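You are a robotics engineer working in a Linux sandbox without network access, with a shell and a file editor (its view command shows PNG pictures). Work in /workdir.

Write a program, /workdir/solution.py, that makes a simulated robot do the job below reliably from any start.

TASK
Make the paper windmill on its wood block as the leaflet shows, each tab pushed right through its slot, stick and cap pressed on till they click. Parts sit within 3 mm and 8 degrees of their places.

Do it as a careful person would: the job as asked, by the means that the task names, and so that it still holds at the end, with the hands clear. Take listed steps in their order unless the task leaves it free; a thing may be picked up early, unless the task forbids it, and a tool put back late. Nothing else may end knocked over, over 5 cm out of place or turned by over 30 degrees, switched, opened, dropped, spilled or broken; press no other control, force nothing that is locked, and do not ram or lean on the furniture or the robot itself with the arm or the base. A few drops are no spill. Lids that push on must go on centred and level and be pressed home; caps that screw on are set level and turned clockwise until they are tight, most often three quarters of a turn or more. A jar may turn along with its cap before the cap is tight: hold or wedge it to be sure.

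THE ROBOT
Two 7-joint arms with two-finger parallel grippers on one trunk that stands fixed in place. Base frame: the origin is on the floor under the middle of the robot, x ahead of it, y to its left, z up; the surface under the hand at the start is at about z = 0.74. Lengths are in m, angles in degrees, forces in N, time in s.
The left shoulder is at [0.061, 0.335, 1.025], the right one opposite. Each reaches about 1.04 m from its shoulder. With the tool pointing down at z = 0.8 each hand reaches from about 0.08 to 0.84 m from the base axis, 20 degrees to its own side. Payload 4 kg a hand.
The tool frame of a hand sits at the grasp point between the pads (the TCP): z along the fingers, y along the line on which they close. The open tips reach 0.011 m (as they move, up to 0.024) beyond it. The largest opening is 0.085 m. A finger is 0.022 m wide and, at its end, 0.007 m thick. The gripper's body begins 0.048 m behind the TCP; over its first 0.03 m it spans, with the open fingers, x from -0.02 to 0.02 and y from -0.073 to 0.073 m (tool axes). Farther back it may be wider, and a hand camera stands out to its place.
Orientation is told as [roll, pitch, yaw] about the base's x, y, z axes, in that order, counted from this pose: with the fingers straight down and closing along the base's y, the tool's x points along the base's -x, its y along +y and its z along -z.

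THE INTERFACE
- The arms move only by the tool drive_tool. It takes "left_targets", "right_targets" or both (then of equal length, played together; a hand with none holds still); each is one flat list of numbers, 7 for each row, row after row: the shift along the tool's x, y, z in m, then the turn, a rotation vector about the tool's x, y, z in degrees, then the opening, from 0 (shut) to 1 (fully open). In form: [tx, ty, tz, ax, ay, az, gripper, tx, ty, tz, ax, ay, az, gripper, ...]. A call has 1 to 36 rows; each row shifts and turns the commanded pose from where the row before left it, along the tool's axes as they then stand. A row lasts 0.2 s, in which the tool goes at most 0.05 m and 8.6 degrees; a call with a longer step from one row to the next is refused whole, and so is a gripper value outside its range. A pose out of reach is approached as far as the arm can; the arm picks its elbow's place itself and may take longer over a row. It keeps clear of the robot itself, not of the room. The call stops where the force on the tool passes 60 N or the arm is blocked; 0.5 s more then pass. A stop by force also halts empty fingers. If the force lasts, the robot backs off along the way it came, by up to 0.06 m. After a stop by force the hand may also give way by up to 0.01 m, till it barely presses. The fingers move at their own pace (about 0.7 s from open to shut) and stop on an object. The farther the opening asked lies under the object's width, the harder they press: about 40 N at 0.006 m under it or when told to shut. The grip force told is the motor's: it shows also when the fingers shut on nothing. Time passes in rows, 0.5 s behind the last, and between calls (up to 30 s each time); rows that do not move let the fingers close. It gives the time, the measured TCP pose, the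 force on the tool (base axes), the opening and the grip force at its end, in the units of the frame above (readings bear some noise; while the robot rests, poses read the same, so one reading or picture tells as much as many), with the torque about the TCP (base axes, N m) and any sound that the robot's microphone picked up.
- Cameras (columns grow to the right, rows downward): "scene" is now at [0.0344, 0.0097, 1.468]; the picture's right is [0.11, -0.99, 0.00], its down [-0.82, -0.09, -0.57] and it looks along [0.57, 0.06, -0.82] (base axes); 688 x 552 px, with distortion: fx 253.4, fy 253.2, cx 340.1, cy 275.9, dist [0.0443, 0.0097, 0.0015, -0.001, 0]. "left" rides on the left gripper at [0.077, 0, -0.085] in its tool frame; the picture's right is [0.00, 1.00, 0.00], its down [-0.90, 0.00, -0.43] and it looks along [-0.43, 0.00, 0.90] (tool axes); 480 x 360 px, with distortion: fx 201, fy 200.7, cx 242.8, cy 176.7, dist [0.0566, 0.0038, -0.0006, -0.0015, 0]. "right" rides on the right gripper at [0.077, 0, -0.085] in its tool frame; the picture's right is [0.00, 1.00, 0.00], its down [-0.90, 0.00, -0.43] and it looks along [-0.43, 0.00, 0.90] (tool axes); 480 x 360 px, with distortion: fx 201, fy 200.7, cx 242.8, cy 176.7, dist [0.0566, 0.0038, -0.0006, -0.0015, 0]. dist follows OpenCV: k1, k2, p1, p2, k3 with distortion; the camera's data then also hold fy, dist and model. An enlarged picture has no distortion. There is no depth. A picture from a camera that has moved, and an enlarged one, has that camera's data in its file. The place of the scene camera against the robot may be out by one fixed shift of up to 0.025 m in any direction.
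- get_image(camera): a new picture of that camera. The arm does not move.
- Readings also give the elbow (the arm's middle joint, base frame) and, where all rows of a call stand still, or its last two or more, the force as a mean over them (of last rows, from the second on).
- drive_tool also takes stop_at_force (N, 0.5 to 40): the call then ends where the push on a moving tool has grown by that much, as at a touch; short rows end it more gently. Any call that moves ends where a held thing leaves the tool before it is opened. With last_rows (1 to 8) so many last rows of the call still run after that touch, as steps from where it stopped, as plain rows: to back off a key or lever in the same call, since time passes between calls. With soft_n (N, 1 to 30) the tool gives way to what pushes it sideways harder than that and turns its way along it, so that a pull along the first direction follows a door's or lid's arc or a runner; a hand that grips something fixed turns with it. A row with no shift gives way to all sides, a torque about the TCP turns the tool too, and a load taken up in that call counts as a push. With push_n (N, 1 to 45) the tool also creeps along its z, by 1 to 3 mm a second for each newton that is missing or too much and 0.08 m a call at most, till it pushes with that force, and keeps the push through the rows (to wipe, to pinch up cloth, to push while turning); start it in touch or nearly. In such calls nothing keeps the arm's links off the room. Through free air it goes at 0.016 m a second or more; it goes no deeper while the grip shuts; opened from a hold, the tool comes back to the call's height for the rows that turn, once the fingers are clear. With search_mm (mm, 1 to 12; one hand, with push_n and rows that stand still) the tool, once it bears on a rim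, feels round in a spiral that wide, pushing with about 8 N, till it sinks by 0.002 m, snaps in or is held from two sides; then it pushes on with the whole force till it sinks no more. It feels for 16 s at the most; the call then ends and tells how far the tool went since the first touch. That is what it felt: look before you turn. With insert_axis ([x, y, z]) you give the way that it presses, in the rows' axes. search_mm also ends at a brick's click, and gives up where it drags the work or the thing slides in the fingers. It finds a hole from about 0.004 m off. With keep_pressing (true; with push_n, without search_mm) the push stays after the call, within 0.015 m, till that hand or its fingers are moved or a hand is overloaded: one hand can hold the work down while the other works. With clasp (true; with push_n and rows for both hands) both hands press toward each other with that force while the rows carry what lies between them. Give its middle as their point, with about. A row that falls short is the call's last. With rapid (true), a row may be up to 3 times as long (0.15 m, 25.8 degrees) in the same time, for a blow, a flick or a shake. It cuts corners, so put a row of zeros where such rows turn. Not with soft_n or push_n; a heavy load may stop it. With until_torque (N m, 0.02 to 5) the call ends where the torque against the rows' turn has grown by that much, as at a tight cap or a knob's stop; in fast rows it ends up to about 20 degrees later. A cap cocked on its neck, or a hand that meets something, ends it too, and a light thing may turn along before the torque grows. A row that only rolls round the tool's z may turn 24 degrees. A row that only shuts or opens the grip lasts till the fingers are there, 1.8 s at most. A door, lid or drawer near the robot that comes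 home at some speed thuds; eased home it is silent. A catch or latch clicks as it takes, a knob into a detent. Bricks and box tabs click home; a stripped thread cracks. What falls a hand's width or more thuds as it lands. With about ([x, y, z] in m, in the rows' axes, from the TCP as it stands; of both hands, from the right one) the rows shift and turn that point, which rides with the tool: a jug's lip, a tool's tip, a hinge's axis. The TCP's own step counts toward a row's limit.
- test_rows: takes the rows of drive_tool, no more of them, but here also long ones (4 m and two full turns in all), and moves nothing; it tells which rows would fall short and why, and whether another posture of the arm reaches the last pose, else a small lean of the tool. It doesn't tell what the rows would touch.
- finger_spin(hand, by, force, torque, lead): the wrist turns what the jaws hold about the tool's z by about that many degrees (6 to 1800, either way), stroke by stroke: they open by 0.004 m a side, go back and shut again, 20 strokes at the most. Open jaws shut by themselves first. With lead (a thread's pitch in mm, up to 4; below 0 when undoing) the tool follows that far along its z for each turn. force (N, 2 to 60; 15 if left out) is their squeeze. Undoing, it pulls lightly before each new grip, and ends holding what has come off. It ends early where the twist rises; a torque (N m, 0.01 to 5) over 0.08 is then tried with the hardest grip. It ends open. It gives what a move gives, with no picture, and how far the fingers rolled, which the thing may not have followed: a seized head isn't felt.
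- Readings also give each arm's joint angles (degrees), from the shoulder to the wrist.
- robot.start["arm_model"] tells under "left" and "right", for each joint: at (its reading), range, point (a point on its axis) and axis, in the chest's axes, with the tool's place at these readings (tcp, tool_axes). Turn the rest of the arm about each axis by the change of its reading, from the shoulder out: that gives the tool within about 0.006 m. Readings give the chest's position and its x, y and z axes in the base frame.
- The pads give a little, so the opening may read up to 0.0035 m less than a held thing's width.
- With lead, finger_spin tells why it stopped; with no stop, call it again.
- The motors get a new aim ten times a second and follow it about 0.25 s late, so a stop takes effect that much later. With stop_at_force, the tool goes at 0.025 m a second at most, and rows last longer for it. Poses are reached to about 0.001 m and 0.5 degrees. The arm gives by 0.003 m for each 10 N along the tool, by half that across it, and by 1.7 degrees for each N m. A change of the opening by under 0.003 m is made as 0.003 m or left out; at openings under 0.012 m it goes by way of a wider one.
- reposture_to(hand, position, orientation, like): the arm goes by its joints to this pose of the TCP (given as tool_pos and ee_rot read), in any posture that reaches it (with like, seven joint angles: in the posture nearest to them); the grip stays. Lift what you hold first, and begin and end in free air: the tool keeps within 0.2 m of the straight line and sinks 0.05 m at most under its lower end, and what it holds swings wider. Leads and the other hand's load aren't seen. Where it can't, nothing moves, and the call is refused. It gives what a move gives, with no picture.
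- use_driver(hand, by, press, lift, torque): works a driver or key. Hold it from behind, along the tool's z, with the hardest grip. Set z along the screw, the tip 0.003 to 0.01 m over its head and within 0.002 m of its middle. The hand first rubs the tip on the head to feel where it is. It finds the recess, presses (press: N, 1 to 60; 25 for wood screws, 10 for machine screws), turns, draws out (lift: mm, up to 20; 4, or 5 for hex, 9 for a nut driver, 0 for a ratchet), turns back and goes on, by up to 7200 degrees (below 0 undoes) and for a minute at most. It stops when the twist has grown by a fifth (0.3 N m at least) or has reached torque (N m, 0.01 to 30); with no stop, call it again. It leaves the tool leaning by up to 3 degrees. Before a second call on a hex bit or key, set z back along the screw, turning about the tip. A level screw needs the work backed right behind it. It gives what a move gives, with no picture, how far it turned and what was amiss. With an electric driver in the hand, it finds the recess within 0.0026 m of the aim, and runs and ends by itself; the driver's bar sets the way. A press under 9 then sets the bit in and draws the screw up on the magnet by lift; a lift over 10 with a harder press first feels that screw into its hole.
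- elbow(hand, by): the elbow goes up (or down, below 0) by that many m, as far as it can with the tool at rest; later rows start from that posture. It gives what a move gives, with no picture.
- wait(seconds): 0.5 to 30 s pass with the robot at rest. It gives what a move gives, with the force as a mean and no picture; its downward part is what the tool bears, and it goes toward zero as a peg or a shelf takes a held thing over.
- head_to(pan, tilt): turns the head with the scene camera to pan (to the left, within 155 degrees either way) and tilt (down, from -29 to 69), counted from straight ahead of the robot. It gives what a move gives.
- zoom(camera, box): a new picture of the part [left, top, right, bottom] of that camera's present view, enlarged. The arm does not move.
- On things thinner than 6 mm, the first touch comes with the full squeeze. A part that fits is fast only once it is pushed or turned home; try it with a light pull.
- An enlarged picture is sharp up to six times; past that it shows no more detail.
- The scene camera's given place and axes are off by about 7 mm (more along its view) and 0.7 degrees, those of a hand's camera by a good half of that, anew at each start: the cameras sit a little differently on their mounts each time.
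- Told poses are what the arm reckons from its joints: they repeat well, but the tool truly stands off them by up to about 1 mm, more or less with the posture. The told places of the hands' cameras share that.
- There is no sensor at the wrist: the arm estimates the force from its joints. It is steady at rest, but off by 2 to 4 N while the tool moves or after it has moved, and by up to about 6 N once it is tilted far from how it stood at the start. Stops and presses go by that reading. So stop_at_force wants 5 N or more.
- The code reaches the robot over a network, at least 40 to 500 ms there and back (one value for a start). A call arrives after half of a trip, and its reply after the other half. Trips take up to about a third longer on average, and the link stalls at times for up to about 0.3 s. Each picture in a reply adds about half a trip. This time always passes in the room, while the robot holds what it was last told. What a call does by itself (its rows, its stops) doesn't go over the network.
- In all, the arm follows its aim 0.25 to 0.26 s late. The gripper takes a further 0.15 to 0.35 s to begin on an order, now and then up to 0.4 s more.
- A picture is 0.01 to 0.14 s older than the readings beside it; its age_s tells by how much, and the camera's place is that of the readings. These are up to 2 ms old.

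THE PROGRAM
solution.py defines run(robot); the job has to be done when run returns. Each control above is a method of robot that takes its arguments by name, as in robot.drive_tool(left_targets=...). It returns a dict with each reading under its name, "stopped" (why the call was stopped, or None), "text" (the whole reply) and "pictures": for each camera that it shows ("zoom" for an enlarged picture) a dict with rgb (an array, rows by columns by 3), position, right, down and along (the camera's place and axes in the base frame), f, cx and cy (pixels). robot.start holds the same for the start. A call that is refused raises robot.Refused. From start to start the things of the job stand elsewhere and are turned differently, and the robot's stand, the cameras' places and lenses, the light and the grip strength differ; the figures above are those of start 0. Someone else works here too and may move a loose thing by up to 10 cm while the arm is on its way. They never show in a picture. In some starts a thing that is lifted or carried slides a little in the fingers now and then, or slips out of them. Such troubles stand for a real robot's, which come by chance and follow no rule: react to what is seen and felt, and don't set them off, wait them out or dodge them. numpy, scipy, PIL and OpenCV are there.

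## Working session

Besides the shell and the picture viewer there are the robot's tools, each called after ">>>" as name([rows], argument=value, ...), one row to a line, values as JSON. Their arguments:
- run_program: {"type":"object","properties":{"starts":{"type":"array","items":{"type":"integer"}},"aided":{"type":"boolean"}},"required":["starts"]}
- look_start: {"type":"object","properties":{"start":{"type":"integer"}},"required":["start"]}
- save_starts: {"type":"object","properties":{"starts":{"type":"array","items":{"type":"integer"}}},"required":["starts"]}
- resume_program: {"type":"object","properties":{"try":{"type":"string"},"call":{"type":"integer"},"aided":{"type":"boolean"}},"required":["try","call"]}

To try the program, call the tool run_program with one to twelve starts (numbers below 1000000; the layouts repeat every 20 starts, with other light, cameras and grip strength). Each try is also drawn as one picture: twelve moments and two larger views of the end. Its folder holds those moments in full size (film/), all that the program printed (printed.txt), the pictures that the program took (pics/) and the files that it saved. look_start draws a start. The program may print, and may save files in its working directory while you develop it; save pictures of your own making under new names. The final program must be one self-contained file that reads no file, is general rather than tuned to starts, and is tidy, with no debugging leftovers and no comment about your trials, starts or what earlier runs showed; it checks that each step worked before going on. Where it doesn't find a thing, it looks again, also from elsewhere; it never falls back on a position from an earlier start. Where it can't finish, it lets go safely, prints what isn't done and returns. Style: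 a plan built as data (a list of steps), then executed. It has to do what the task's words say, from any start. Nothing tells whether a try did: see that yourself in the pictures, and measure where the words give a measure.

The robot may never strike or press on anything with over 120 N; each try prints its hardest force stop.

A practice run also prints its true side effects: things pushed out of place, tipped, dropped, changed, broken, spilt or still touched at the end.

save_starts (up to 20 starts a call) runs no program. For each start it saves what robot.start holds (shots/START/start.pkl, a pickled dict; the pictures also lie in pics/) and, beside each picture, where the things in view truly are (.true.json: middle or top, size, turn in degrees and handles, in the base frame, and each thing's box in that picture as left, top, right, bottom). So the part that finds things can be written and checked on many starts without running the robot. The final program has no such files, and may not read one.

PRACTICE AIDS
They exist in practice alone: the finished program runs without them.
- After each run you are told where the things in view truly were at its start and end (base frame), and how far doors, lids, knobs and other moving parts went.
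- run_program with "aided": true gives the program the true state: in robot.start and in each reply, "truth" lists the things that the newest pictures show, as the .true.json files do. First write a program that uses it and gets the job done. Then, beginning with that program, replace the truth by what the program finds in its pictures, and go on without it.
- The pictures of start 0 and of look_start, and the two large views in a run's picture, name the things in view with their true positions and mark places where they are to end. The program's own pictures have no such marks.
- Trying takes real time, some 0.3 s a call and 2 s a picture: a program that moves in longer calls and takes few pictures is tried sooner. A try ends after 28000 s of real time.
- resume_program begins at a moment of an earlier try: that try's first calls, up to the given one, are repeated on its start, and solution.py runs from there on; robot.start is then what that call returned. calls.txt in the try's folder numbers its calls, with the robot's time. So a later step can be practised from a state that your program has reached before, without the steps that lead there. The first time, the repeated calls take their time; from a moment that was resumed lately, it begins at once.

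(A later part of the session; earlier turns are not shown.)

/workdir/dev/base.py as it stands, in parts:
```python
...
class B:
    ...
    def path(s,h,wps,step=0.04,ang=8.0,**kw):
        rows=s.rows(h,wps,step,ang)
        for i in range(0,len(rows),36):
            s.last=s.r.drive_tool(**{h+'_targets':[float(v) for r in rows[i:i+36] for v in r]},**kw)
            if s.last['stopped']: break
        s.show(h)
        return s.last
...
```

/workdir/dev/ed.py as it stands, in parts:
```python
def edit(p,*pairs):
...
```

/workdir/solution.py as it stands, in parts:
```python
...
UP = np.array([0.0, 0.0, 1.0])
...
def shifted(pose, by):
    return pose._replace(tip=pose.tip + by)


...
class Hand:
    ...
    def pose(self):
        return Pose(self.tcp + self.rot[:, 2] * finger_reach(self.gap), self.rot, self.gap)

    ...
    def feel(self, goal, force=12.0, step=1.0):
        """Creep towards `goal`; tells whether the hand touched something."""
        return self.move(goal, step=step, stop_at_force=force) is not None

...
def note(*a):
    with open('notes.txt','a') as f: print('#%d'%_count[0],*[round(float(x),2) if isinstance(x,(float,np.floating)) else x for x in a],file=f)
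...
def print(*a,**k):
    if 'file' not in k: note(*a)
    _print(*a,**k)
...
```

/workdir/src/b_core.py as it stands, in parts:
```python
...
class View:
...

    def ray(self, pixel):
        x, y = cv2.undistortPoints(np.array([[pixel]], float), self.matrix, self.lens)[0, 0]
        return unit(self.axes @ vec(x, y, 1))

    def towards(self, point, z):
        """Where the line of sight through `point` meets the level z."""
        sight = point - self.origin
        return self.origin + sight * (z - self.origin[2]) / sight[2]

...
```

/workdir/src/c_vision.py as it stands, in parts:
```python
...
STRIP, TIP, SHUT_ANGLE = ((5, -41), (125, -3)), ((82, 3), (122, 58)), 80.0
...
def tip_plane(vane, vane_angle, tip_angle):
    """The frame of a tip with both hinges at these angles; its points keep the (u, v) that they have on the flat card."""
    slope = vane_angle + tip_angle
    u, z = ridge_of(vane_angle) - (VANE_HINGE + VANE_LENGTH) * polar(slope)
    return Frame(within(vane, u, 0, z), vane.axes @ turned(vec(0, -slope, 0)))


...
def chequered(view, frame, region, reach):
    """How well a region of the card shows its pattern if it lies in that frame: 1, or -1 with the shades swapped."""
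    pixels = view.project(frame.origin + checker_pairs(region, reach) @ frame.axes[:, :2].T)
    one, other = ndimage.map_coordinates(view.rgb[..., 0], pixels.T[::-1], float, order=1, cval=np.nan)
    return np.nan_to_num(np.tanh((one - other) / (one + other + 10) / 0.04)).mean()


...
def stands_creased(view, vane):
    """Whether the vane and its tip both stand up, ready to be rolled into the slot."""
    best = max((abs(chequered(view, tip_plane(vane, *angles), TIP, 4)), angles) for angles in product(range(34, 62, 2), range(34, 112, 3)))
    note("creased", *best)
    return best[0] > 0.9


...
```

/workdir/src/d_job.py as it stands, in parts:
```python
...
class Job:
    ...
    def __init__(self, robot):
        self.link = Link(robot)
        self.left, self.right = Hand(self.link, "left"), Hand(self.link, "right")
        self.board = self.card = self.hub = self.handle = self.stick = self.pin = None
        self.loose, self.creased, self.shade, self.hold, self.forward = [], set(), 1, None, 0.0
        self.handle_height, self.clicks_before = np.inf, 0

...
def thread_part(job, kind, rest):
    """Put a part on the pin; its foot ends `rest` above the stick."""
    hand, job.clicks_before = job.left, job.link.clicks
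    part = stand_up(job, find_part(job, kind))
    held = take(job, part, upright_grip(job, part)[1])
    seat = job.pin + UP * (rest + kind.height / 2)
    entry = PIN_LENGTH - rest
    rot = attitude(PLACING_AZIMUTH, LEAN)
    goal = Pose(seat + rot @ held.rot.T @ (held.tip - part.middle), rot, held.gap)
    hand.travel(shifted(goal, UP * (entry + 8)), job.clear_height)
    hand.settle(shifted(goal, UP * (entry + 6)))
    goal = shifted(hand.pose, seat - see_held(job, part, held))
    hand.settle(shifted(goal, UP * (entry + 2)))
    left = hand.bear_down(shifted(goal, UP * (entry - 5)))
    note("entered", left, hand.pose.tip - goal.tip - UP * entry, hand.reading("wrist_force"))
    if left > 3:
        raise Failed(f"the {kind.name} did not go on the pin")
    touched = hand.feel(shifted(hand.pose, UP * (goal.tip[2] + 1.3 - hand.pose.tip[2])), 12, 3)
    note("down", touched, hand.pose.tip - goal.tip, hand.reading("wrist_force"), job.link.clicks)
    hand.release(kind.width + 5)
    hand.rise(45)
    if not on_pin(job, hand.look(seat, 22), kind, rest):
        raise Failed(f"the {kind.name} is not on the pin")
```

```bash
cd /workdir && cat src/f_fold.py src/z_plan.py; cat dev/x10.py
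```

```text
# ---------------------------------------------------------------- turning the card on the pin

# Each vane is folded while its cut points this way.
STATION = -70.0
# How the left hand holds the card down: its lean, its force, and how far it stands from the pin towards the station.
# While the card is turned, folded vanes must pass under that hand; while one is folded, its tab must pass by it.
Hold = namedtuple("Hold", "lean force forward")
FOR_TURNING, FOR_FOLDING = Hold(30.0, 10.0, -2.0), Hold(40.0, 22.0, -3.0)


def clamp_pose(job, hold):
    """The left fingers on the card either side of the pin, leaning back to leave the way to the slot free."""
    rot = attitude(STATION + 180, hold.lean, 0)
    return Pose(job.card.origin + hold.forward * heading(STATION) - 11 * rot[:, 0], rot, 9.0)


def stand_by(job):
    """The left hand beside the card, out of the right camera's way."""
    job.left.travel(shifted(clamp_pose(job, FOR_FOLDING), heading(STATION + 180) * 110 + UP * 90), job.clear_height)


def hold_down(job, hold):
    """Press the card onto the bead; half folded, it would tip over if it were left alone."""
    hand, clamp = job.left, clamp_pose(job, hold)
    if hand.pressing and job.hold == hold:
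        return
    if hand.pressing:
        hand.ease_off()
        hand.go(clamp, clamp, turn=2.5)
    else:
        stand_by(job)
        hand.brace_for(drawn_back(clamp, 50), clamp, clamp_pose(job, FOR_FOLDING))
        hand.go(drawn_back(clamp, 50), step=30, turn=4)
        hand.settle(drawn_back(clamp, 3))
    job.hold = hold
    hand.press(hold.force)
    note("clamp", hand.pose.tip - clamp.tip, hand.reading("wrist_force"), hand.width, hand.angles.round(), hand.joints.steadiness(hand.angles))
    if not hand.pressing:
        raise Failed("the left hand did not get the card pressed down")


def let_up(job):
    if job.left.pressing:
        job.left.ease_off()
        job.left.go(drawn_back(opened(job.left.pose, 13), 3), drawn_back(opened(job.left.pose, 13), 45), step=8)
    stand_by(job)


def measure_card(job):
    """The right hand learns how its camera sits, and where the card lies."""
    let_up(job)
    let_handle_go(job)
    attitudes = [attitude(-85, 40, 180), attitude(-110, 25, 135), attitude(-100, 10, 45), attitude(-70, 30, 90)]
    hub = calibrate(job.right, job.card, attitudes, -np.inf)
    job.shade = np.sign(strips_seen(job.right.look(hub.origin, 100), hub, 5))
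    job.hub = hub._replace(origin=hub.origin - UP * 0.5)
    note("hub", job.hub.origin - job.card.origin, facing(job.hub) - facing(job.card), job.right.mount, job.shade)


def see_hub(job):
    """Measure the card with the right hand's camera, from the posture in which that hand folds."""
    hand, middle = job.right, job.hub.origin + 15 * heading(STATION)
    pose = hand.viewpoint(middle, attitude(STATION, 30, 90), 60.0)
    _, down, along = hand.eye(pose)[1].T
    hand.travel(shifted(pose, -220 * unit(along - 0.15 * down)), middle[2] + 70)
    view = hand.look(middle, 100)
    wheel = insist(find_wheel(view, job.hub, job.shade), "the card on the pin")
    job.hub = level_frame(wheel.origin, facing(wheel))
    job.card = job.card._replace(axes=job.hub.axes)
    return view, wheel


def see_vane(job, number):
    view, wheel = see_hub(job)
    return view, quarter_turned(wheel, number)


def hold_level(job, number, seen=None):
    """Hold the card for folding, and see a vane. A hold off the bead's middle tips it, so it moves to the side that is up."""
    for _ in range(3):
        if seen is not None:
            rise = np.degrees(seen[1].axes[2, 0])
            if -0.8 < rise < 2.4:
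                break
            job.forward = np.clip(job.forward + np.clip(1.4 * (rise - 1.2), -2, 3), -1.5, 4.5)
            note("level", rise, job.forward)
        hold_down(job, FOR_FOLDING._replace(forward=FOR_FOLDING.forward + job.forward))
        seen = see_vane(job, number)
    return seen


def push_round(job, by):
    """Turn the card by pushing the edge of a strip with the shut fingers."""
    hand = job.right
    number = round(wrap(-110 - by / 2 - facing(job.hub)) / 90) % 4
    u, v, normal = (112, -27.5, -45) if by > 0 else (105, -1, 90) if number in job.creased else (107, 32.5, 45)

    def pusher(angle, clear=0.0):
        frame = level_frame(job.hub.origin, facing(job.hub) + 90 * number + angle)
        azimuth = facing(frame) + wrap(normal - 90, 180)
        return Pose(within(frame, *(vec(u, v) + (11 + clear) * polar(normal)), -6.5), attitude(azimuth, 12, 90), 0.0)

    hand.travel(shifted(pusher(0, 8), UP * 14), job.hub.origin[2] + 60)
    hand.go(pusher(0, 8), step=8)
    hand.go(*(pusher(angle) for angle in np.linspace(0, by, int(abs(by) / 6) + 2)), pusher(by), pusher(by, 8), step=8)
    job.hub = level_frame(job.hub.origin, facing(job.hub) + by / 2)
    hand.go(shifted(hand.pose, UP * 65), step=25)


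def turn_card(job, azimuth):
    """Turn the card until its first vane points that way."""
    for _ in range(8):
        see_hub(job)
        by = wrap(azimuth - facing(job.hub))
        note("to turn", by)
        if abs(by) < 4:
            return
        push_round(job, np.clip(by, -100, 100))
    raise Failed("the card did not turn as far as it should")


# ---------------------------------------------------------------- folding

# The ends of the pads are rounded, so they hold a fold as if they were this much farther apart.
PAD_ROUNDING = 1.7
# Angles of the vane, of its tip and of the hand, on the way to the slot and on into it.
TO_THE_SLOT = [(48, 153, 31), (54, 157, 28), (60, 158, 24), (66, 157.5, 22)]
INTO_THE_SLOT = [(69, 156, 20), (72, 154.5, 18), (75, 153.5, 16), (78, 153, 15), (80, 153, 14), (82, 153, 13)]
# From these angles of the vane on, its tab is right through the slot, and so tight in it that it does not creep back.
THROUGH_ANGLE, WEDGED_ANGLE = 77.0, 82.5


def jaws(vane, corner, gap, tilt, finger, v=15.0):
    """The hand astride a fold, with the end of one pad (finger -1 is the inner, 1 the outer) at corner = (u, z)."""
    u, z = corner - finger * gap / 2 * polar(-tilt)
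    return Pose(within(vane, u, v, z), attitude(facing(vane), tilt, 90), gap)


def jaws_round(vane, vane_angle, tip_angle, tilt, width):
    """The hand that holds the vane and its tip at these angles: the inner pad's end on the tip, the outer pad on the vane."""
    along, off, closing = polar(vane_angle + tip_angle), polar(vane_angle + tip_angle - 90), polar(-tilt)
    span = width + PAD_ROUNDING
    if vane_angle <= 90 - tilt:
        reach = (span - CARD_THICK + CARD_THICK / 2 * off @ closing) / -(along @ closing)
    else:
        outside = polar(vane_angle - 90)
        reach = (CARD_THICK / 2 * (1 - off @ outside) - span * closing @ outside) / (along @ outside)
    return jaws(vane, ridge_of(vane_angle) + reach * along + CARD_THICK / 2 * off + PAD_ROUNDING / 2 * closing, width, tilt, -1)


def from_outside(vane, v, *corners):
    return [jaws(vane, np.array(corner), 60, 35, 1, v) for corner in corners]


def crease_tip(job, vane):
    """Bend up the tip of a vane that is still flat and stiff, from below with the outer finger."""
    hand, hinge = job.right, vec(VANE_HINGE + VANE_LENGTH, 5)
    hand.go(*from_outside(vane, 15, (140, 40), (137, -14)), step=25)
    hand.go(*from_outside(vane, 15, (122, -14), (121.5, -1.5), *(hinge + 50 * polar(t) - 14 * polar(55) for t in (20, 35, 55)),
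                          *(hinge + 36 * polar(t) for t in (75, 95, 115, 125))), step=7)
    hinges(job, "A")
    hand.go(*from_outside(vane, 15, *(hinge + 36 * polar(t) for t in (100, 75))), step=10)


def crease_tip_again(job, vane):
    """Smooth out a vane whose creases have gone wrong, and hold it down with one finger while the other bends up its tip."""
    hand = job.right
    hand.go(*(jaws(vane, vec(u, z), 0, 30, 0, 30) for u, z in ((35, 105), (35, 60), (72, 4), (112, 4), (112, 75))), step=8)
    hinges(job, "flat")
    hand.go(*(jaws(vane, vec(u, z), 55, 35, -1) for u, z in ((100, 80), (100, 80), (76, 35), (75, 2))), step=8)
    hinges(job, "down")
    hand.go(*(jaws(vane, vec(75, 2), gap, tilt, -1) for gap, tilt in ((10, 35), (10, 35), (10, -14), (10, -14))), step=3, turn=4)
    hinges(job, "pinched")
    hand.go(*[jaws(vane, vec(72, 12), 35, 35, -1)] * 2, step=5, turn=5)
    hinges(job, "let go")


def crease_vane(job, vane):
    """Bend up the vane from below; the hand moves aside for it, so that the raised tab passes by the gripper's body."""
    hand, hinge = job.right, vec(VANE_HINGE, 0)
    hand.go(*from_outside(vane, 25, (94, 10)), *from_outside(vane, 36, (83, -7)), step=10)
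    hand.go(*from_outside(vane, 36, (72, -7), (69, 0), *(hinge + 32 * polar(t) - 12 * polar(55) for t in (30, 55)),
                          *(hinge + 21 * polar(t) for t in (75, 99))), step=6)
    hinges(job, "B")
    hand.go(*from_outside(vane, 36, (65, 17), (95, 25), (95, 65)), step=14)
    hinges(job, "C-")


def tuck(job, vane):
    """Roll the tip inwards between the jaws until its tab clicks into the slot."""
    hand, before = job.right, job.link.clicks
    hand.go(*(jaws(vane, vec(u, z), 60, 35, -1) for u, z in ((85, 90), (80, 55))), step=14)
    hand.go(*(jaws(vane, vec(u, z), gap, 35, -1) for u, z, gap in ((72, 55, 45), (45, 55, 45), (33, 45, 45), (30, 35, 45), (35, 29, 35))),
            jaws_round(vane, 44, 135, 35, 24), *[jaws_round(vane, 44, 147, 33, 14)] * 3, step=6)
    hinges(job, "C")
    width = hand.width
    for shapes in (TO_THE_SLOT, *([shape] for shape in INTO_THE_SLOT)):
        poses = [jaws_round(vane, *shape, width)._replace(gap=hand.gap) for shape in shapes]
        hand.go(*poses, poses[-1], step=2.5)
        hinges(job, (shapes[-1], width))
        if job.link.clicks > before:
            break
    clear = opened(hand.pose, 34)
    hand.go(clear, clear, clear, shifted(clear, -50 * clear.rot[:, 2] + 8 * vane.axes[:, 0]), step=12)
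    if job.link.clicks == before:
        raise Failed("the tab did not click into its slot")


def seat(job, vane, depth):
    """Push the ridge towards the hub with the shut fingertips, which drives the tab on."""
    def tips(u, z):
        return jaws(vane, vec(u, z), 0, 45, 0, 22)

    # The push runs down towards the bead, so that it does not tip the card.
    hand, end = job.right, tips(depth, 32.5 - 0.35 * (53 - depth))
    hand.travel(tips(70, 62))
    hand.go(*[tips(68, 39)] * 2, tips(62, 35.6), step=12)
    hand.go(end, end, end, step=2)
    hinges(job, "seat %.1f" % depth)
    note("   at", relative(vane, job.right.pose.tip), job.right.reading("wrist_force") @ vane.axes, job.left.reading("wrist_force"))
    # The fingers ease off and leave along their own length, so as not to drag the ridge with them.
    eased = shifted(hand.pose, hand.pose.tip - end.tip)
    hand.go(eased, drawn_back(eased, 14), shifted(drawn_back(eased, 14), UP * 22), step=8)


def wedge(job, number):
    """Drive a tab on until it is tight."""
    for depth in (40, 38, 36, 35):
        seat(job, quarter_turned(job.hub, number), depth)
        seen = see_vane(job, number)
        angle = fold_angle(*seen)
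        hinges(job, "seen %.1f" % angle)
        if angle == 0:
            raise Failed("the tab has come out of its slot")
        if angle >= WEDGED_ANGLE:
            return
        hold_level(job, number, seen)
    if angle < THROUGH_ANGLE:
        raise Failed("the tab did not go right through its slot")


def fold_vane(job, number):
    """Bring a vane to the station, fold it, and drive its tab right through the slot."""
    job.now = number
    hold_down(job, FOR_TURNING)
    turn_card(job, STATION - 90 * number)
    seen = hold_level(job, number)
    if not fold_angle(*seen):
        if not stands_creased(*seen):
            vane, again = quarter_turned(job.hub, number), number in job.creased
            job.creased.add(number)
            (crease_tip_again if again else crease_tip)(job, vane)
            crease_vane(job, vane)
            if not stands_creased(*see_vane(job, number)):
                raise Failed("the creases did not take")
        tuck(job, quarter_turned(job.hub, number))
    wedge(job, number)


# ---------------------------------------------------------------- finishing

def loose_tabs(angles, least=THROUGH_ANGLE - 2):
    note("angles", angles)
    return np.flatnonzero(angles < least).tolist()


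def true_up(job):
    """Turn the wheel to stand as on the leaflet, and fold again any vane whose tab has worked loose."""
    for least in (WEDGED_ANGLE - 3, THROUGH_ANGLE - 2, THROUGH_ANGLE - 2):
        let_up(job)
        turn_card(job, facing(job.board) - 45)
        loose = loose_tabs(fold_angles(*see_hub(job)), least)
        if not loose:
            return
        for number in loose:
            fold_vane(job, number)
    raise Failed("the tabs do not stay in their slots")


def see_wheel(job):
    """Look straight down on the folded wheel, whose middle is where the pin now stands."""
    view = job.look_down(job.left, job.card.origin, attitude(PLACING_AZIMUTH, LEAN), 100, 230)
    job.card = insist(find_wheel(view, job.card, job.shade), "the wheel")
    job.pin = at_height(job.card.origin, job.pin[2])
    return view


def press_cap(job):
    press_home(job, job.pin + UP * (CAP_REST + 1 + CAP.height), attitude(PLACING_AZIMUTH, LEAN), "the cap")


def check_windmill(job):
    """See that the cap and the tabs are in place and the wheel stands as it should, and take the hands away."""
    view = see_wheel(job)
    if loose_tabs(fold_angles(view, job.card)):
        raise Failed("a tab is out of its slot")
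    if not on_pin(job, view, CAP, CAP_REST):
        raise Failed("the cap is not on the pin")
    let_up(job)
    if abs(wrap(facing(job.board) - 45 - facing(job.card))) > 5:
        turn_card(job, facing(job.board) - 45)
    job.right.travel(PARKED, job.clear_height)


# ---------------------------------------------------------------- the plan

Step = namedtuple("Step", "what action arguments")
TRIES = 4

PLAN = [
    Step("find the card and the board", find_work, ()),
    Step("set the stick on the handle's pegs", set_stick, ()),
    Step("press the stick on", press_stick, ()),
    Step("find the pin", locate_pin, ()),
    Step("hold the handle down", hold_handle, ()),
    Step("put the first bead on the pin", thread_part, (BEAD, 0.0)),
    Step("let the handle go", let_handle_go, ()),
    Step("see that nothing lies on the card", clear_card, ()),
    Step("put the card on the pin", thread_card, ()),
    Step("feel that the handle lies in its pockets", hold_handle, ()),
    Step("see that the card lies on the bead", see_threaded_card, ()),
    Step("measure the card on the pin", measure_card, ()),
    *(Step(f"fold vane {number + 1} and push its tab through its slot", fold_vane, (number,)) for number in range(4)),
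    Step("turn the wheel to stand as on the leaflet", true_up, ()),
    Step("hold the handle down again", hold_handle, ()),
    Step("find the pin in the wheel", see_wheel, ()),
    Step("put the second bead on the pin", thread_part, (BEAD, BEAD_REST)),
    Step("put the cap on the pin", thread_part, (CAP, CAP_REST)),
    Step("press the cap on", press_cap, ()),
    Step("let the handle go again", let_handle_go, ()),
    Step("check the windmill", check_windmill, ()),
]


def let_go(job, hands):
    """Put back what these hands still hold, and lift them off the work."""
    for hand in hands:
        try:
            if hand.pressing:
                hand.ease_off()
            if hand.taken_at is not None and hand.width > hand.gap + 0.5:
                hand.travel(shifted(hand.taken_at, UP * 8), job.clear_height)
                hand.bear_down(shifted(hand.taken_at, UP * 1), 2)
            if hand.taken_at is not None:
                hand.release(hand.gap + 16)
                hand.go(drawn_back(hand.pose, 35), step=6)
            if job.board is not None and hand.pose.tip[2] < job.clear_height - 5:
                hand.rise(job.clear_height - hand.pose.tip[2], 20)
        except Failed as trouble:
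            print(f"While letting go: {trouble}.")


def perform(job, step):
    for _ in range(TRIES):
        try:
            step.action(job, *step.arguments)
            return True
        except Failed as trouble:
            print(f"Trying to {step.what}: {trouble}.")
            let_go(job, [hand for hand in (job.right, job.left) if not hand.pressing])
    return False


def run(robot):
    job = Job(robot)
    for index, step in enumerate(PLAN):
        if not perform(job, step):
            let_go(job, (job.right, job.left))
            print("Not done: " + "; ".join(left.what for left in PLAN[index:]) + ".")
            return
    print("The windmill is finished.")
# practice drops: the fingers open in a moving call after a take
import traceback
_inner=Link.call
def arm_drop(job,side,ymax):
    hand=getattr(job,side); done=[0]
    def call(self,control,**a):
        key=side+'_targets'
        if control=='drive_tool' and key in a and hand.taken_at is not None and not done[0]:
            rows=np.array(a[key]).reshape(-1,7); p,R=hand.tcp,hand.rot
            for r,row in enumerate(rows):
                p=p+R@row[:3]*1000; R=R@turned(row[3:6])
                if p[1]-job.board.origin[1]<ymax and p[2]>job.board.origin[2]+40: break
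            else: return _inner(self,control,**a)
            done[0]=1; rows=np.r_[rows[:r+1],np.zeros((5,7))]; rows[r+1:,6]=0.5; rows[r+1:r+3,2]=-0.012
            a[key]=[float(x) for x in rows.ravel()]; reply=_inner(self,control,**a); hand.grip(hand.gap)
            print('DROP at',(hand.pose.tip-job.board.origin).round())
            return {**reply,'stopped':'stopped in row %d: the held thing left the tool'%r}
        return _inner(self,control,**a)
    Link.call=call
def run(robot):
    job=Job(robot); rng=np.random.default_rng(int(abs(robot.start['left_tool_pos'][0])*1e4)+int(abs(robot.start['right_tool_pos'][1])*1e4))
    for i in range(9):
        TAG[0]='s%d'%i
        if i==8: arm_drop(job,'right',rng.uniform(-290,-90))
        try: ok=perform(job,PLAN[i])
        except Exception: print(traceback.format_exc()[-700:]); return
        if not ok: print('NOT DONE',PLAN[i].what); return
        save_job(job,'s%d'%i)
    print('FINISHED')
```

```bash
cd /workdir && cat dev/ed.py && python3 - <<'E'
import sys; sys.path.insert(0,'dev')
from ed import edit
edit('src/d_job.py',
 ('''    touched = hand.feel(shifted(hand.pose, UP * (goal.tip[2] + 1.3 - hand.pose.tip[2])), 12, 3)
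    note("down", touched, hand.pose.tip''','''    hand.feel(shifted(hand.pose, UP * (goal.tip[2] + 1.3 - hand.pose.tip[2])), 12, 3)
    note("down", hand.pose.tip'''))
edit('src/c_vision.py',
 ('''    best = max((abs(chequered(view, tip_plane(vane, *angles), TIP, 4)), angles) for angles in product(range(34, 62, 2), range(34, 112, 3)))
    note("creased", *best)
    return best[0] > 0.9''','''    note("creased", *max((abs(chequered(view, tip_plane(vane, *angles), TIP, 4)), angles) for angles in product(range(34, 62, 2), range(34, 112, 3))))
    return any(abs(chequered(view, tip_plane(vane, *angles), TIP, 4)) > 0.9 for angles in product(range(34, 62, 2), range(34, 112, 3)))'''))
E
cat > dev/final.sh <<'E'
#!/bin/bash
# final.sh -> solution.py without any debug lines
cd /workdir
cat src/*.py | grep -vE '^\s*(note\(|hinges\(|job\.now = )' > solution.py
python3 -m pyflakes solution.py; python3 -c "compile(open('/workdir/solution.py').read(),'s','exec')"
grep -nE 'note\(|hinges\(|truth|job\.now' solution.py; wc -l solution.py
E
chmod +x dev/final.sh; dev/final.sh; python3 -m pyflakes --version; awk '{ if (length($0)>140) print FILENAME": "FNR": "length($0) }' solution.py | head -40
```

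```text
def edit(p,*pairs):
    s=open(p).read()
    for a,b in pairs:
        if isinstance(a,tuple):
            i=s.index(a[0]); j=s.index(a[1],i) if a[1] else len(s); s=s[:i]+b+s[j:]
        else:
            assert s.count(a)==1,(p,a,s.count(a)); s=s.replace(a,b)
    open(p,'w').write(s)
1769 solution.py
solution.py: 981: 150
solution.py: 1363: 150
python3.13: No module named pyflakes
python3.13: No module named pyflakes
```

```bash
cd /workdir && cat > dev/lint.py <<'E'
import ast,sys,builtins,re
src=open(sys.argv[1]).read(); tree=ast.parse(src)
loads=[n.id for n in ast.walk(tree) if isinstance(n,ast.Name) and isinstance(n.ctx,ast.Load)]
attrs=[n.attr for n in ast.walk(tree) if isinstance(n,ast.Attribute) and isinstance(n.ctx,ast.Load)]
top=set()
for n in tree.body:
    if isinstance(n,(ast.FunctionDef,ast.ClassDef)): top.add(n.name)
    elif isinstance(n,ast.Assign): top|={x.id for t in n.targets for x in ast.walk(t) if isinstance(x,ast.Name)}
    elif isinstance(n,(ast.Import,ast.ImportFrom)): top|={a.asname or a.name for a in n.names}
print('unused top:',[t for t in top if t not in loads])
def check(f,outer):
    st={x.id for x in ast.walk(f) if isinstance(x,ast.Name) and isinstance(x.ctx,ast.Store)}|{a.arg for a in ast.walk(f) if isinstance(a,ast.arg)}|{x.name for x in ast.walk(f) if isinstance(x,(ast.FunctionDef,ast.ExceptHandler)) and x is not f}
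    ld={x.id for x in ast.walk(f) if isinstance(x,ast.Name) and isinstance(x.ctx,ast.Load)}
    un=st-ld-{'_','self',None}; ud=ld-st-outer-set(dir(builtins))
    if un or ud: print(f.name,'unused',un,'undefined',ud)
for n in tree.body:
    if isinstance(n,ast.FunctionDef): check(n,top)
    if isinstance(n,ast.ClassDef):
        for m in n.body:
            if isinstance(m,ast.FunctionDef):
                check(m,top)
                if m.name not in attrs and m.name!='__init__': print('unused method',n.name,m.name)
stores={n.attr for n in ast.walk(tree) if isinstance(n,ast.Attribute) and isinstance(n.ctx,ast.Store)}
print('attrs never read',stores-set(attrs))
E
sed -i 's/python3 -m pyflakes solution.py;/python3 dev\/lint.py solution.py;/' dev/final.sh; dev/final.sh; cp solution.py /tmp/sol_052.py; rm -rf /tmp/src_052; cp -r src /tmp/src_052
```

```text
unused top: ['run']
unused method View ray
attrs never read {'stick'}
1769 solution.py
```

```bash
cd /workdir && grep -n "\.ray(\|\.stick\b" src/*.py dev/*.py | head; python3 - <<'E'
import sys; sys.path.insert(0,'dev')
from ed import edit
edit('src/b_core.py',(('    def ray(self, pixel):','    def towards('),''))
edit('src/d_job.py',('self.handle = self.stick = self.pin = None','self.handle = self.pin = None'))
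E
dev/final.sh; cp solution.py /tmp/sol_052.py; rm -rf /tmp/src_052; cp -r src /tmp/src_052
```

```text
src/d_job.py:25:        self.board = self.card = self.hub = self.handle = self.stick = self.pin = None
dev/lib.py:18:    gs=[turned_nearest(find_hub(v,v.towards(v.origin+v.ray((240,180)),z),40),-45) for v in vs]
unused top: ['run']
attrs never read set()
1765 solution.py
```

>>> run_program(starts=[100,101,102,103,104,105,106,107,108,109,110,113])

```text
start 100: the program ran to its end; ended at 666 s after 329 calls; force stops 0; side effects: none; picture: runs/052_start100/film.png
truly, at the start (base frame, m): hub bead middle [0.427, 0.305, 0.757], turned -91.0 degrees; hub bead middle [0.496, 0.381, 0.757], turned -14.0 degrees; windmill card middle [0.525, 0.165, 0.776], turned -45.0 degrees; pinned stick middle [0.527, 0.33, 0.781], turned 0.0 degrees; pin cap middle [0.691, 0.388, 0.76], turned 146.0 degrees; windmill card fourth tip middle [0.471, 0.079, 0.776], turned to -0.0 degrees (shut 149.0, open 0.0); windmill card fourth vane middle [0.511, 0.093, 0.776], turned to -0.0 degrees (shut 80.0, open 0.0); paper windmill board middle [0.525, 0.045, 0.765], turned -90.0 degrees; windmill card third vane middle [0.453, 0.179, 0.776], turned to -0.0 degrees (shut 80.0, open 0.0); windmill card third tip middle [0.439, 0.219, 0.776], turned to -0.0 degrees (shut 149.0, open 0.0); windmill card second tip middle [0.579, 0.251, 0.776], turned to -0.0 degrees (shut 149.0, open 0.0); windmill card second vane middle [0.539, 0.237, 0.776], turned to -0.0 degrees (shut 80.0, open 0.0); windmill card first tip middle [0.611, 0.111, 0.776], turned to -0.0 degrees (shut 149.0, open 0.0); windmill card first vane middle [0.597, 0.151, 0.776], turned to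 -0.0 degrees (shut 80.0, open 0.0); bamboo handle middle [0.525, -0.248, 0.791], turned -90.0 degrees
truly, at the end (base frame, m): hub bead middle [0.525, -0.075, 0.813], turned 121.0 degrees; windmill card middle [0.524, -0.075, 0.806], turned -45.0 degrees; pinned stick middle [0.525, -0.137, 0.809], turned -90.0 degrees; pin cap middle [0.525, -0.075, 0.829], turned 82.0 degrees; windmill card second vane middle [0.528, -0.013, 0.822], turned to 83.0 degrees (shut 80.0, open 0.0); windmill card second tip middle [0.533, -0.033, 0.826], turned to 146.8 degrees (shut 149.0, open 0.0); windmill card third tip middle [0.483, -0.065, 0.827], turned to 146.5 degrees (shut 149.0, open 0.0); windmill card third vane middle [0.463, -0.071, 0.823], turned to 83.7 degrees (shut 80.0, open 0.0); windmill card first tip middle [0.565, -0.084, 0.827], turned to 146.9 degrees (shut 149.0, open 0.0); paper windmill board middle [0.525, 0.045, 0.765], turned -90.0 degrees; windmill card fourth tip middle [0.514, -0.117, 0.827], turned to 147.6 degrees (shut 149.0, open 0.0); windmill card first vane middle [0.585, -0.079, 0.822], turned to 82.7 degrees (shut 80.0, open 0.0); windmill card fourth vane middle [0.519, -0.136, 0.823], turned to 81.4 degrees (shut 80.0, open 0.0); bamboo handle middle [0.525, -0.248, 0.791], turned -90.0 degrees; paper windmill leaflet middle [0.889, -0.054, 0.873], turned -104.0 degrees
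truly, parts that move: windmill card fourth tip turns from 149 (shut) to 0 (open) degrees: -0 at the start, -0 to 154.7 on the way, 147.6 at the end; windmill card fourth vane turns from 80 (shut) to 0 (open) degrees: -0 at the start, -0 to 91.7 on the way, 81.4 at the end; windmill card third vane turns from 80 (shut) to 0 (open) degrees: -0 at the start, -0.1 to 94.2 on the way, 83.7 at the end; windmill card third tip turns from 149 (shut) to 0 (open) degrees: -0 at the start, -0 to 154.6 on the way, 146.5 at the end; windmill card second tip turns from 149 (shut) to 0 (open) degrees: -0 at the start, -0 to 154.5 on the way, 146.8 at the end; windmill card second vane turns from 80 (shut) to 0 (open) degrees: -0 at the start, -0 to 90.3 on the way, 83 at the end; windmill card first tip turns from 149 (shut) to 0 (open) degrees: -0 at the start, -0 to 154.9 on the way, 146.9 at the end; windmill card first vane turns from 80 (shut) to 0 (open) degrees: -0 at the start, -0.1 to 91.5 on the way, 82.7 at the end
The windmill is finished.

start 101: the program ran to its end; ended at 725 s after 336 calls; force stops 0; side effects: none; picture: runs/052_start101/film.png
truly, at the start (base frame, m): hub bead middle [0.514, 0.374, 0.746], turned -136.0 degrees; hub bead middle [0.455, 0.278, 0.757], turned -153.0 degrees; windmill card middle [0.475, 0.065, 0.776], turned -45.0 degrees; pinned stick middle [0.477, 0.23, 0.781], turned 0.0 degrees; pin cap middle [0.605, 0.303, 0.76], turned -122.0 degrees; windmill card fourth tip middle [0.421, -0.021, 0.776], turned to -0.0 degrees (shut 149.0, open 0.0); windmill card fourth vane middle [0.461, -0.007, 0.776], turned to -0.0 degrees (shut 80.0, open 0.0); windmill card third vane middle [0.403, 0.079, 0.776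], turned to -0.0 degrees (shut 80.0, open 0.0); windmill card third tip middle [0.389, 0.119, 0.776], turned to -0.0 degrees (shut 149.0, open 0.0); paper windmill board middle [0.475, -0.055, 0.765], turned -90.0 degrees; windmill card first vane middle [0.547, 0.051, 0.776], turned to -0.0 degrees (shut 80.0, open 0.0); windmill card first tip middle [0.561, 0.011, 0.776], turned to -0.0 degrees (shut 149.0, open 0.0); windmill card second vane middle [0.489, 0.137, 0.776], turned to -0.0 degrees (shut 80.0, open 0.0); windmill card second tip middle [0.529, 0.152, 0.776], turned to -0.0 degrees (shut 149.0, open 0.0)
truly, at the end (base frame, m): hub bead middle [0.475, -0.175, 0.813], turned 54.0 degrees; windmill card middle [0.475, -0.175, 0.806], turned -45.0 degrees; pinned stick middle [0.475, -0.237, 0.809], turned -90.0 degrees; pin cap middle [0.475, -0.175, 0.829], turned 113.0 degrees; windmill card second vane middle [0.479, -0.113, 0.822], turned to 82.9 degrees (shut 80.0, open 0.0); windmill card second tip middle [0.484, -0.133, 0.826], turned to 146.8 degrees (shut 149.0, open 0.0); windmill card third tip middle [0.434, -0.165, 0.827], turned to 146.4 degrees (shut 149.0, open 0.0); windmill card third vane middle [0.414, -0.17, 0.823], turned to 84.1 degrees (shut 80.0, open 0.0); windmill card first tip middle [0.516, -0.184, 0.827], turned to 146.7 degrees (shut 149.0, open 0.0); paper windmill board middle [0.475, -0.055, 0.765], turned -90.0 degrees; windmill card fourth tip middle [0.466, -0.215, 0.827], turned to 146.2 degrees (shut 149.0, open 0.0); windmill card first vane middle [0.536, -0.178, 0.822], turned to 83.2 degrees (shut 80.0, open 0.0); windmill card fourth vane middle [0.471, -0.235, 0.823], turned to 84.5 degrees (shut 80.0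, open 0.0); bamboo handle middle [0.475, -0.348, 0.791], turned -90.0 degrees; paper windmill leaflet middle [0.853, -0.153, 0.873], turned -79.0 degrees
truly, parts that move: windmill card fourth tip turns from 149 (shut) to 0 (open) degrees: -0 at the start, -0.5 to 155 on the way, 146.2 at the end; windmill card fourth vane turns from 80 (shut) to 0 (open) degrees: -0 at the start, -0 to 92.7 on the way, 84.5 at the end; windmill card third vane turns from 80 (shut) to 0 (open) degrees: -0 at the start, -0.1 to 95.5 on the way, 84.1 at the end; windmill card third tip turns from 149 (shut) to 0 (open) degrees: -0 at the start, -0 to 154.1 on the way, 146.4 at the end; windmill card first vane turns from 80 (shut) to 0 (open) degrees: -0 at the start, -0 to 95.8 on the way, 83.2 at the end; windmill card first tip turns from 149 (shut) to 0 (open) degrees: -0 at the start, -0 to 154.8 on the way, 146.7 at the end; windmill card second vane turns from 80 (shut) to 0 (open) degrees: -0 at the start, -0 to 91.8 on the way, 82.9 at the end; windmill card second tip turns from 149 (shut) to 0 (open) degrees: -0 at the start, -0 to 154.3 on the way, 146.8 at the end
The windmill is finished.

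start 102: the program ran to its end; ended at 108 s after 59 calls; force stops 0; side effects: none; picture: runs/052_start102/film.png
truly, at the start (base frame, m): hub bead middle [0.635, 0.386, 0.757], turned 134.0 degrees; hub bead middle [0.579, 0.26, 0.757], turned 127.0 degrees; windmill card middle [0.475, 0.115, 0.776], turned -45.0 degrees; pinned stick middle [0.477, 0.28, 0.781], turned 0.0 degrees; pin cap middle [0.56, 0.339, 0.76], turned 87.0 degrees; windmill card fourth tip middle [0.421, 0.029, 0.776], turned to -0.0 degrees (shut 149.0, open 0.0); windmill card fourth vane middle [0.461, 0.043, 0.776], turned to -0.0 degrees (shut 80.0, open 0.0); paper windmill board middle [0.475, -0.005, 0.765], turned -90.0 degrees; windmill card third vane middle [0.403, 0.129, 0.776], turned to -0.0 degrees (shut 80.0, open 0.0); windmill card third tip middle [0.389, 0.169, 0.776], turned to -0.0 degrees (shut 149.0, open 0.0); windmill card first tip middle [0.561, 0.061, 0.776], turned to -0.0 degrees (shut 149.0, open 0.0); windmill card first vane middle [0.547, 0.101, 0.776], turned to -0.0 degrees (shut 80.0, open 0.0); windmill card second tip middle [0.529, 0.201, 0.776], turned to -0.0 degrees (shut 149.0, open 0.0); windmill card second vane middle [0.489, 0.187, 0.776], turned to -0.0 degrees (shut 80.0, open 0.0); bamboo handle middle [0.475, -0.298, 0.791], turned -90.0 degrees
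truly, at the end (base frame, m): hub bead middle [0.635, 0.386, 0.757], turned 134.0 degrees; hub bead middle [0.579, 0.26, 0.757], turned 127.0 degrees; windmill card middle [0.474, 0.115, 0.776], turned -47.0 degrees; pinned stick middle [0.482, 0.237, 0.769], turned -11.0 degrees; pin cap middle [0.56, 0.339, 0.76], turned 86.0 degrees; windmill card second vane middle [0.491, 0.186, 0.776], turned to -1.2 degrees (shut 80.0, open 0.0); bamboo handle middle [0.475, -0.298, 0.791], turned -90.0 degrees; windmill card second tip middle [0.531, 0.2, 0.774], turned to -1.2 degrees (shut 149.0, open 0.0); windmill card third tip middle [0.39, 0.172, 0.776], turned to -0.0 degrees (shut 149.0, open 0.0); windmill card third vane middle [0.403, 0.132, 0.776], turned to -0.0 degrees (shut 80.0, open 0.0); windmill card first vane middle [0.545, 0.098, 0.776], turned to -0.0 degrees (shut 80.0, open 0.0); windmill card fourth vane middle [0.457, 0.044, 0.776], turned to -0.0 degrees (shut 80.0, open 0.0); windmill card first tip middle [0.558, 0.058, 0.776], turned to -0.0 degrees (shut 149.0, open 0.0); windmill card fourth tip middle [0.417, 0.031, 0.776], turned to -0.0 degrees (shut 149.0, open 0.0)
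truly, parts that move: windmill card fourth tip turns from 149 (shut) to 0 (open) degrees: -0 at the start, -0 to -0 on the way, -0 at the end; windmill card fourth vane turns from 80 (shut) to 0 (open) degrees: -0 at the start, -0 to -0 on the way, -0 at the end; windmill card third vane turns from 80 (shut) to 0 (open) degrees: -0 at the start, -0 to -0 on the way, -0 at the end; windmill card third tip turns from 149 (shut) to 0 (open) degrees: -0 at the start, -0 to -0 on the way, -0 at the end; windmill card first tip turns from 149 (shut) to 0 (open) degrees: -0 at the start, -0 to -0 on the way, -0 at the end; windmill card first vane turns from 80 (shut) to 0 (open) degrees: -0 at the start, -0 to -0 on the way, -0 at the end; windmill card second tip turns from 149 (shut) to 0 (open) degrees: -0 at the start, -1.2 to -0 on the way, -1.2 at the end; windmill card second vane turns from 80 (shut) to 0 (open) degrees: -0 at the start, -1.2 to -0 on the way, -1.2 at the end
Trying to set the stick on the handle's pegs: the left hand was stopped on its way: stopped in row 5 (left hand): the held thing left the tool; the commanded pose is now the measured one.
Trying to set the stick on the handle's pegs: the stick was not found.
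Trying to set the stick on the handle's pegs: the stick was not found.
Trying to set the stick on the handle's pegs: the stick was not found.
Not done: set the stick on the handle's pegs; press the stick on; find the pin; hold the handle down; put the first bead on the pin; let the handle go; see that nothing lies on the card; put the card on the pin; feel that the handle lies in its pockets; see that the card lies on the bead; measure the card on the pin; fold vane 1 and push its tab through its slot; fold vane 2 and push its tab through its slot; fold vane 3 and push its tab through its slot; fold vane 4 and push its tab through its slot; turn the wheel to stand as on the leaflet; hold the handle down again; find the pin in the wheel; put the second bead on the pin; put the cap on the pin; press the cap on; let the handle go again; check the windmill.

start 103: the program ran to its end; ended at 674 s after 341 calls; force stops 1, the hardest at 60 N; side effects: none; picture: runs/052_start103/film.png
truly, at the start (base frame, m): hub bead middle [0.641, 0.412, 0.757], turned 18.0 degrees; hub bead middle [0.532, 0.241, 0.757], turned -145.0 degrees; windmill card middle [0.525, 0.115, 0.776], turned -45.0 degrees; pinned stick middle [0.527, 0.28, 0.781], turned 0.0 degrees; pin cap middle [0.644, 0.316, 0.76], turned 110.0 degrees; windmill card fourth tip middle [0.471, 0.029, 0.776], turned to -0.0 degrees (shut 149.0, open 0.0); windmill card fourth vane middle [0.511, 0.043, 0.776], turned to -0.0 degrees (shut 80.0, open 0.0); windmill card third vane middle [0.453, 0.129, 0.776], turned to -0.0 degrees (shut 80.0, open 0.0); windmill card second tip middle [0.579, 0.201, 0.776], turned to -0.0 degrees (shut 149.0, open 0.0); paper windmill board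 middle [0.525, -0.005, 0.765], turned -90.0 degrees; windmill card second vane middle [0.539, 0.187, 0.776], turned to -0.0 degrees (shut 80.0, open 0.0); windmill card third tip middle [0.439, 0.169, 0.776], turned to -0.0 degrees (shut 149.0, open 0.0); windmill card first tip middle [0.611, 0.061, 0.776], turned to -0.0 degrees (shut 149.0, open 0.0); windmill card first vane middle [0.597, 0.101, 0.776], turned to -0.0 degrees (shut 80.0, open 0.0); bamboo handle middle [0.525, -0.298, 0.791], turned -90.0 degrees
truly, at the end (base frame, m): hub bead middle [0.526, -0.125, 0.813], turned -103.0 degrees; windmill card middle [0.525, -0.124, 0.806], turned -45.0 degrees; pinned stick middle [0.526, -0.187, 0.809], turned -90.0 degrees; pin cap middle [0.526, -0.125, 0.829], turned 42.0 degrees; windmill card second vane middle [0.53, -0.062, 0.822], turned to 80.9 degrees (shut 80.0, open 0.0); windmill card second tip middle [0.535, -0.082, 0.827], turned to 147.6 degrees (shut 149.0, open 0.0); windmill card third tip middle [0.484, -0.115, 0.827], turned to 146.6 degrees (shut 149.0, open 0.0); windmill card third vane middle [0.464, -0.12, 0.823], turned to 83.4 degrees (shut 80.0, open 0.0); windmill card first tip middle [0.567, -0.134, 0.827], turned to 147.3 degrees (shut 149.0, open 0.0); paper windmill board middle [0.525, -0.005, 0.765], turned -90.0 degrees; windmill card fourth tip middle [0.516, -0.165, 0.827], turned to 146.4 degrees (shut 149.0, open 0.0); windmill card first vane middle [0.587, -0.128, 0.822], turned to 81.7 degrees (shut 80.0, open 0.0); windmill card fourth vane middle [0.522, -0.185, 0.823], turned to 83.9 degrees (shut 80.0, open 0.0); bamboo handle middle [0.525, -0.298, 0.791], turned -90.0 degrees; paper windmill leaflet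 middle [0.885, -0.107, 0.873], turned -78.0 degrees
truly, parts that move: windmill card fourth tip turns from 149 (shut) to 0 (open) degrees: -0 at the start, -0.7 to 155.2 on the way, 146.4 at the end; windmill card fourth vane turns from 80 (shut) to 0 (open) degrees: -0 at the start, -0.3 to 88.4 on the way, 83.9 at the end; windmill card third vane turns from 80 (shut) to 0 (open) degrees: -0 at the start, -0.1 to 94.3 on the way, 83.4 at the end; windmill card second tip turns from 149 (shut) to 0 (open) degrees: -0 at the start, -0 to 154.7 on the way, 147.6 at the end; windmill card second vane turns from 80 (shut) to 0 (open) degrees: -0 at the start, -0.1 to 87.5 on the way, 80.9 at the end; windmill card third tip turns from 149 (shut) to 0 (open) degrees: -0 at the start, -0 to 154.8 on the way, 146.6 at the end; windmill card first tip turns from 149 (shut) to 0 (open) degrees: -0 at the start, -0 to 155.2 on the way, 147.3 at the end; windmill card first vane turns from 80 (shut) to 0 (open) degrees: -0 at the start, -0.1 to 89 on the way, 81.7 at the end
Trying to fold vane 2 and push its tab through its slot: the right hand was stopped on its way: stopped in row 10 (left hand): the force on the tool passed its limit at 60 N (the readings are from after the stop); the commanded pose is now the measured one.
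Trying to fold vane 4 and push its tab through its slot: the tab did not click into its slot.
The windmill is finished.

start 104: the program ran to its end; ended at 756 s after 343 calls; force stops 0; side effects: none; picture: runs/052_start104/film.png
truly, at the start (base frame, m): hub bead middle [0.46, 0.38, 0.757], turned -51.0 degrees; hub bead middle [0.402, 0.241, 0.757], turned 129.0 degrees; windmill card middle [0.425, 0.115, 0.776], turned -45.0 degrees; pinned stick middle [0.427, 0.28, 0.781], turned 0.0 degrees; pin cap middle [0.491, 0.447, 0.749], turned -54.0 degrees; windmill card fourth tip middle [0.371, 0.029, 0.776], turned to -0.0 degrees (shut 149.0, open 0.0); windmill card fourth vane middle [0.411, 0.043, 0.776], turned to -0.0 degrees (shut 80.0, open 0.0); windmill card third vane middle [0.353, 0.129, 0.776], turned to -0.0 degrees (shut 80.0, open 0.0); paper windmill board middle [0.425, -0.005, 0.765], turned -90.0 degrees; windmill card first tip middle [0.511, 0.061, 0.776], turned to -0.0 degrees (shut 149.0, open 0.0); windmill card first vane middle [0.497, 0.101, 0.776], turned to -0.0 degrees (shut 80.0, open 0.0); windmill card third tip middle [0.339, 0.169, 0.776], turned to -0.0 degrees (shut 149.0, open 0.0); windmill card second vane middle [0.439, 0.187, 0.776], turned to -0.0 degrees (shut 80.0, open 0.0); windmill card second tip middle [0.479, 0.201, 0.776], turned to -0.0 degrees (shut 149.0, open 0.0)
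truly, at the end (base frame, m): hub bead middle [0.426, -0.125, 0.813], turned -149.0 degrees; windmill card middle [0.425, -0.124, 0.806], turned -46.0 degrees; pinned stick middle [0.425, -0.187, 0.809], turned -90.0 degrees; pin cap middle [0.426, -0.125, 0.829], turned -1.0 degrees; windmill card second vane middle [0.43, -0.063, 0.822], turned to 83.0 degrees (shut 80.0, open 0.0); windmill card second tip middle [0.435, -0.083, 0.827], turned to 146.8 degrees (shut 149.0, open 0.0); windmill card third tip middle [0.384, -0.114, 0.827], turned to 146.7 degrees (shut 149.0, open 0.0); windmill card third vane middle [0.364, -0.119, 0.823], turned to 83.1 degrees (shut 80.0, open 0.0); windmill card first tip middle [0.466, -0.134, 0.827], turned to 146.6 degrees (shut 149.0, open 0.0); paper windmill board middle [0.425, -0.005, 0.765], turned -90.0 degrees; windmill card fourth tip middle [0.416, -0.165, 0.827], turned to 146.2 degrees (shut 149.0, open 0.0); windmill card first vane middle [0.486, -0.129, 0.823], turned to 83.4 degrees (shut 80.0, open 0.0); windmill card fourth vane middle [0.42, -0.185, 0.823], turned to 84.4 degrees (shut 80.0, open 0.0); bamboo handle middle [0.425, -0.298, 0.791], turned -90.0 degrees; paper windmill leaflet middle [0.748, -0.047, 0.873], turned -88.0 degrees
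truly, parts that move: windmill card fourth tip turns from 149 (shut) to 0 (open) degrees: -0 at the start, -1.4 to 154 on the way, 146.2 at the end; windmill card fourth vane turns from 80 (shut) to 0 (open) degrees: -0 at the start, -0 to 95 on the way, 84.4 at the end; windmill card third vane turns from 80 (shut) to 0 (open) degrees: -0 at the start, -0.2 to 96 on the way, 83.1 at the end; windmill card first tip turns from 149 (shut) to 0 (open) degrees: -0 at the start, -0 to 154.4 on the way, 146.6 at the end; windmill card first vane turns from 80 (shut) to 0 (open) degrees: -0 at the start, -0.1 to 96.5 on the way, 83.4 at the end; windmill card third tip turns from 149 (shut) to 0 (open) degrees: -0 at the start, -0 to 154.4 on the way, 146.7 at the end; windmill card second vane turns from 80 (shut) to 0 (open) degrees: -0 at the start, -0.1 to 93 on the way, 83 at the end; windmill card second tip turns from 149 (shut) to 0 (open) degrees: -0 at the start, -0 to 154.5 on the way, 146.8 at the end
The windmill is finished.

start 105: the program ran to its end; ended at 684 s after 348 calls; force stops 0; side effects: none; picture: runs/052_start105/film.png
truly, at the start (base frame, m): hub bead middle [0.543, 0.384, 0.748], turned -178.0 degrees; hub bead middle [0.64, 0.303, 0.757], turned 37.0 degrees; windmill card middle [0.575, 0.065, 0.776], turned -45.0 degrees; pinned stick middle [0.577, 0.23, 0.781], turned 0.0 degrees; pin cap middle [0.71, 0.324, 0.76], turned 125.0 degrees; windmill card fourth tip middle [0.521, -0.021, 0.776], turned to -0.0 degrees (shut 149.0, open 0.0); windmill card fourth vane middle [0.561, -0.007, 0.776], turned to -0.0 degrees (shut 80.0, open 0.0); windmill card third vane middle [0.503, 0.079, 0.776], turned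 to -0.0 degrees (shut 80.0, open 0.0); paper windmill board middle [0.575, -0.055, 0.765], turned -90.0 degrees; windmill card third tip middle [0.489, 0.119, 0.776], turned to -0.0 degrees (shut 149.0, open 0.0); windmill card second vane middle [0.589, 0.137, 0.776], turned to -0.0 degrees (shut 80.0, open 0.0); windmill card first tip middle [0.661, 0.011, 0.776], turned to -0.0 degrees (shut 149.0, open 0.0); windmill card second tip middle [0.629, 0.152, 0.776], turned to -0.0 degrees (shut 149.0, open 0.0); windmill card first vane middle [0.647, 0.051, 0.776], turned to -0.0 degrees (shut 80.0, open 0.0); bamboo handle middle [0.575, -0.348, 0.791], turned -90.0 degrees
truly, at the end (base frame, m): hub bead middle [0.575, -0.174, 0.813], turned 168.0 degrees; windmill card middle [0.575, -0.175, 0.806], turned -45.0 degrees; pinned stick middle [0.575, -0.237, 0.809], turned -90.0 degrees; pin cap middle [0.575, -0.175, 0.829], turned 46.0 degrees; windmill card second vane middle [0.579, -0.113, 0.822], turned to 81.9 degrees (shut 80.0, open 0.0); windmill card second tip middle [0.584, -0.133, 0.826], turned to 147.2 degrees (shut 149.0, open 0.0); windmill card third tip middle [0.534, -0.166, 0.827], turned to 146.6 degrees (shut 149.0, open 0.0); windmill card third vane middle [0.514, -0.171, 0.823], turned to 83.5 degrees (shut 80.0, open 0.0); windmill card first tip middle [0.617, -0.183, 0.827], turned to 146.8 degrees (shut 149.0, open 0.0); paper windmill board middle [0.575, -0.055, 0.765], turned -90.0 degrees; windmill card fourth tip middle [0.566, -0.216, 0.827], turned to 146.5 degrees (shut 149.0, open 0.0); windmill card first vane middle [0.636, -0.178, 0.822], turned to 82.8 degrees (shut 80.0, open 0.0); windmill card fourth vane middle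 [0.572, -0.236, 0.823], turned to 83.8 degrees (shut 80.0, open 0.0); bamboo handle middle [0.576, -0.348, 0.791], turned -90.0 degrees; paper windmill leaflet middle [0.898, -0.128, 0.873], turned -95.0 degrees
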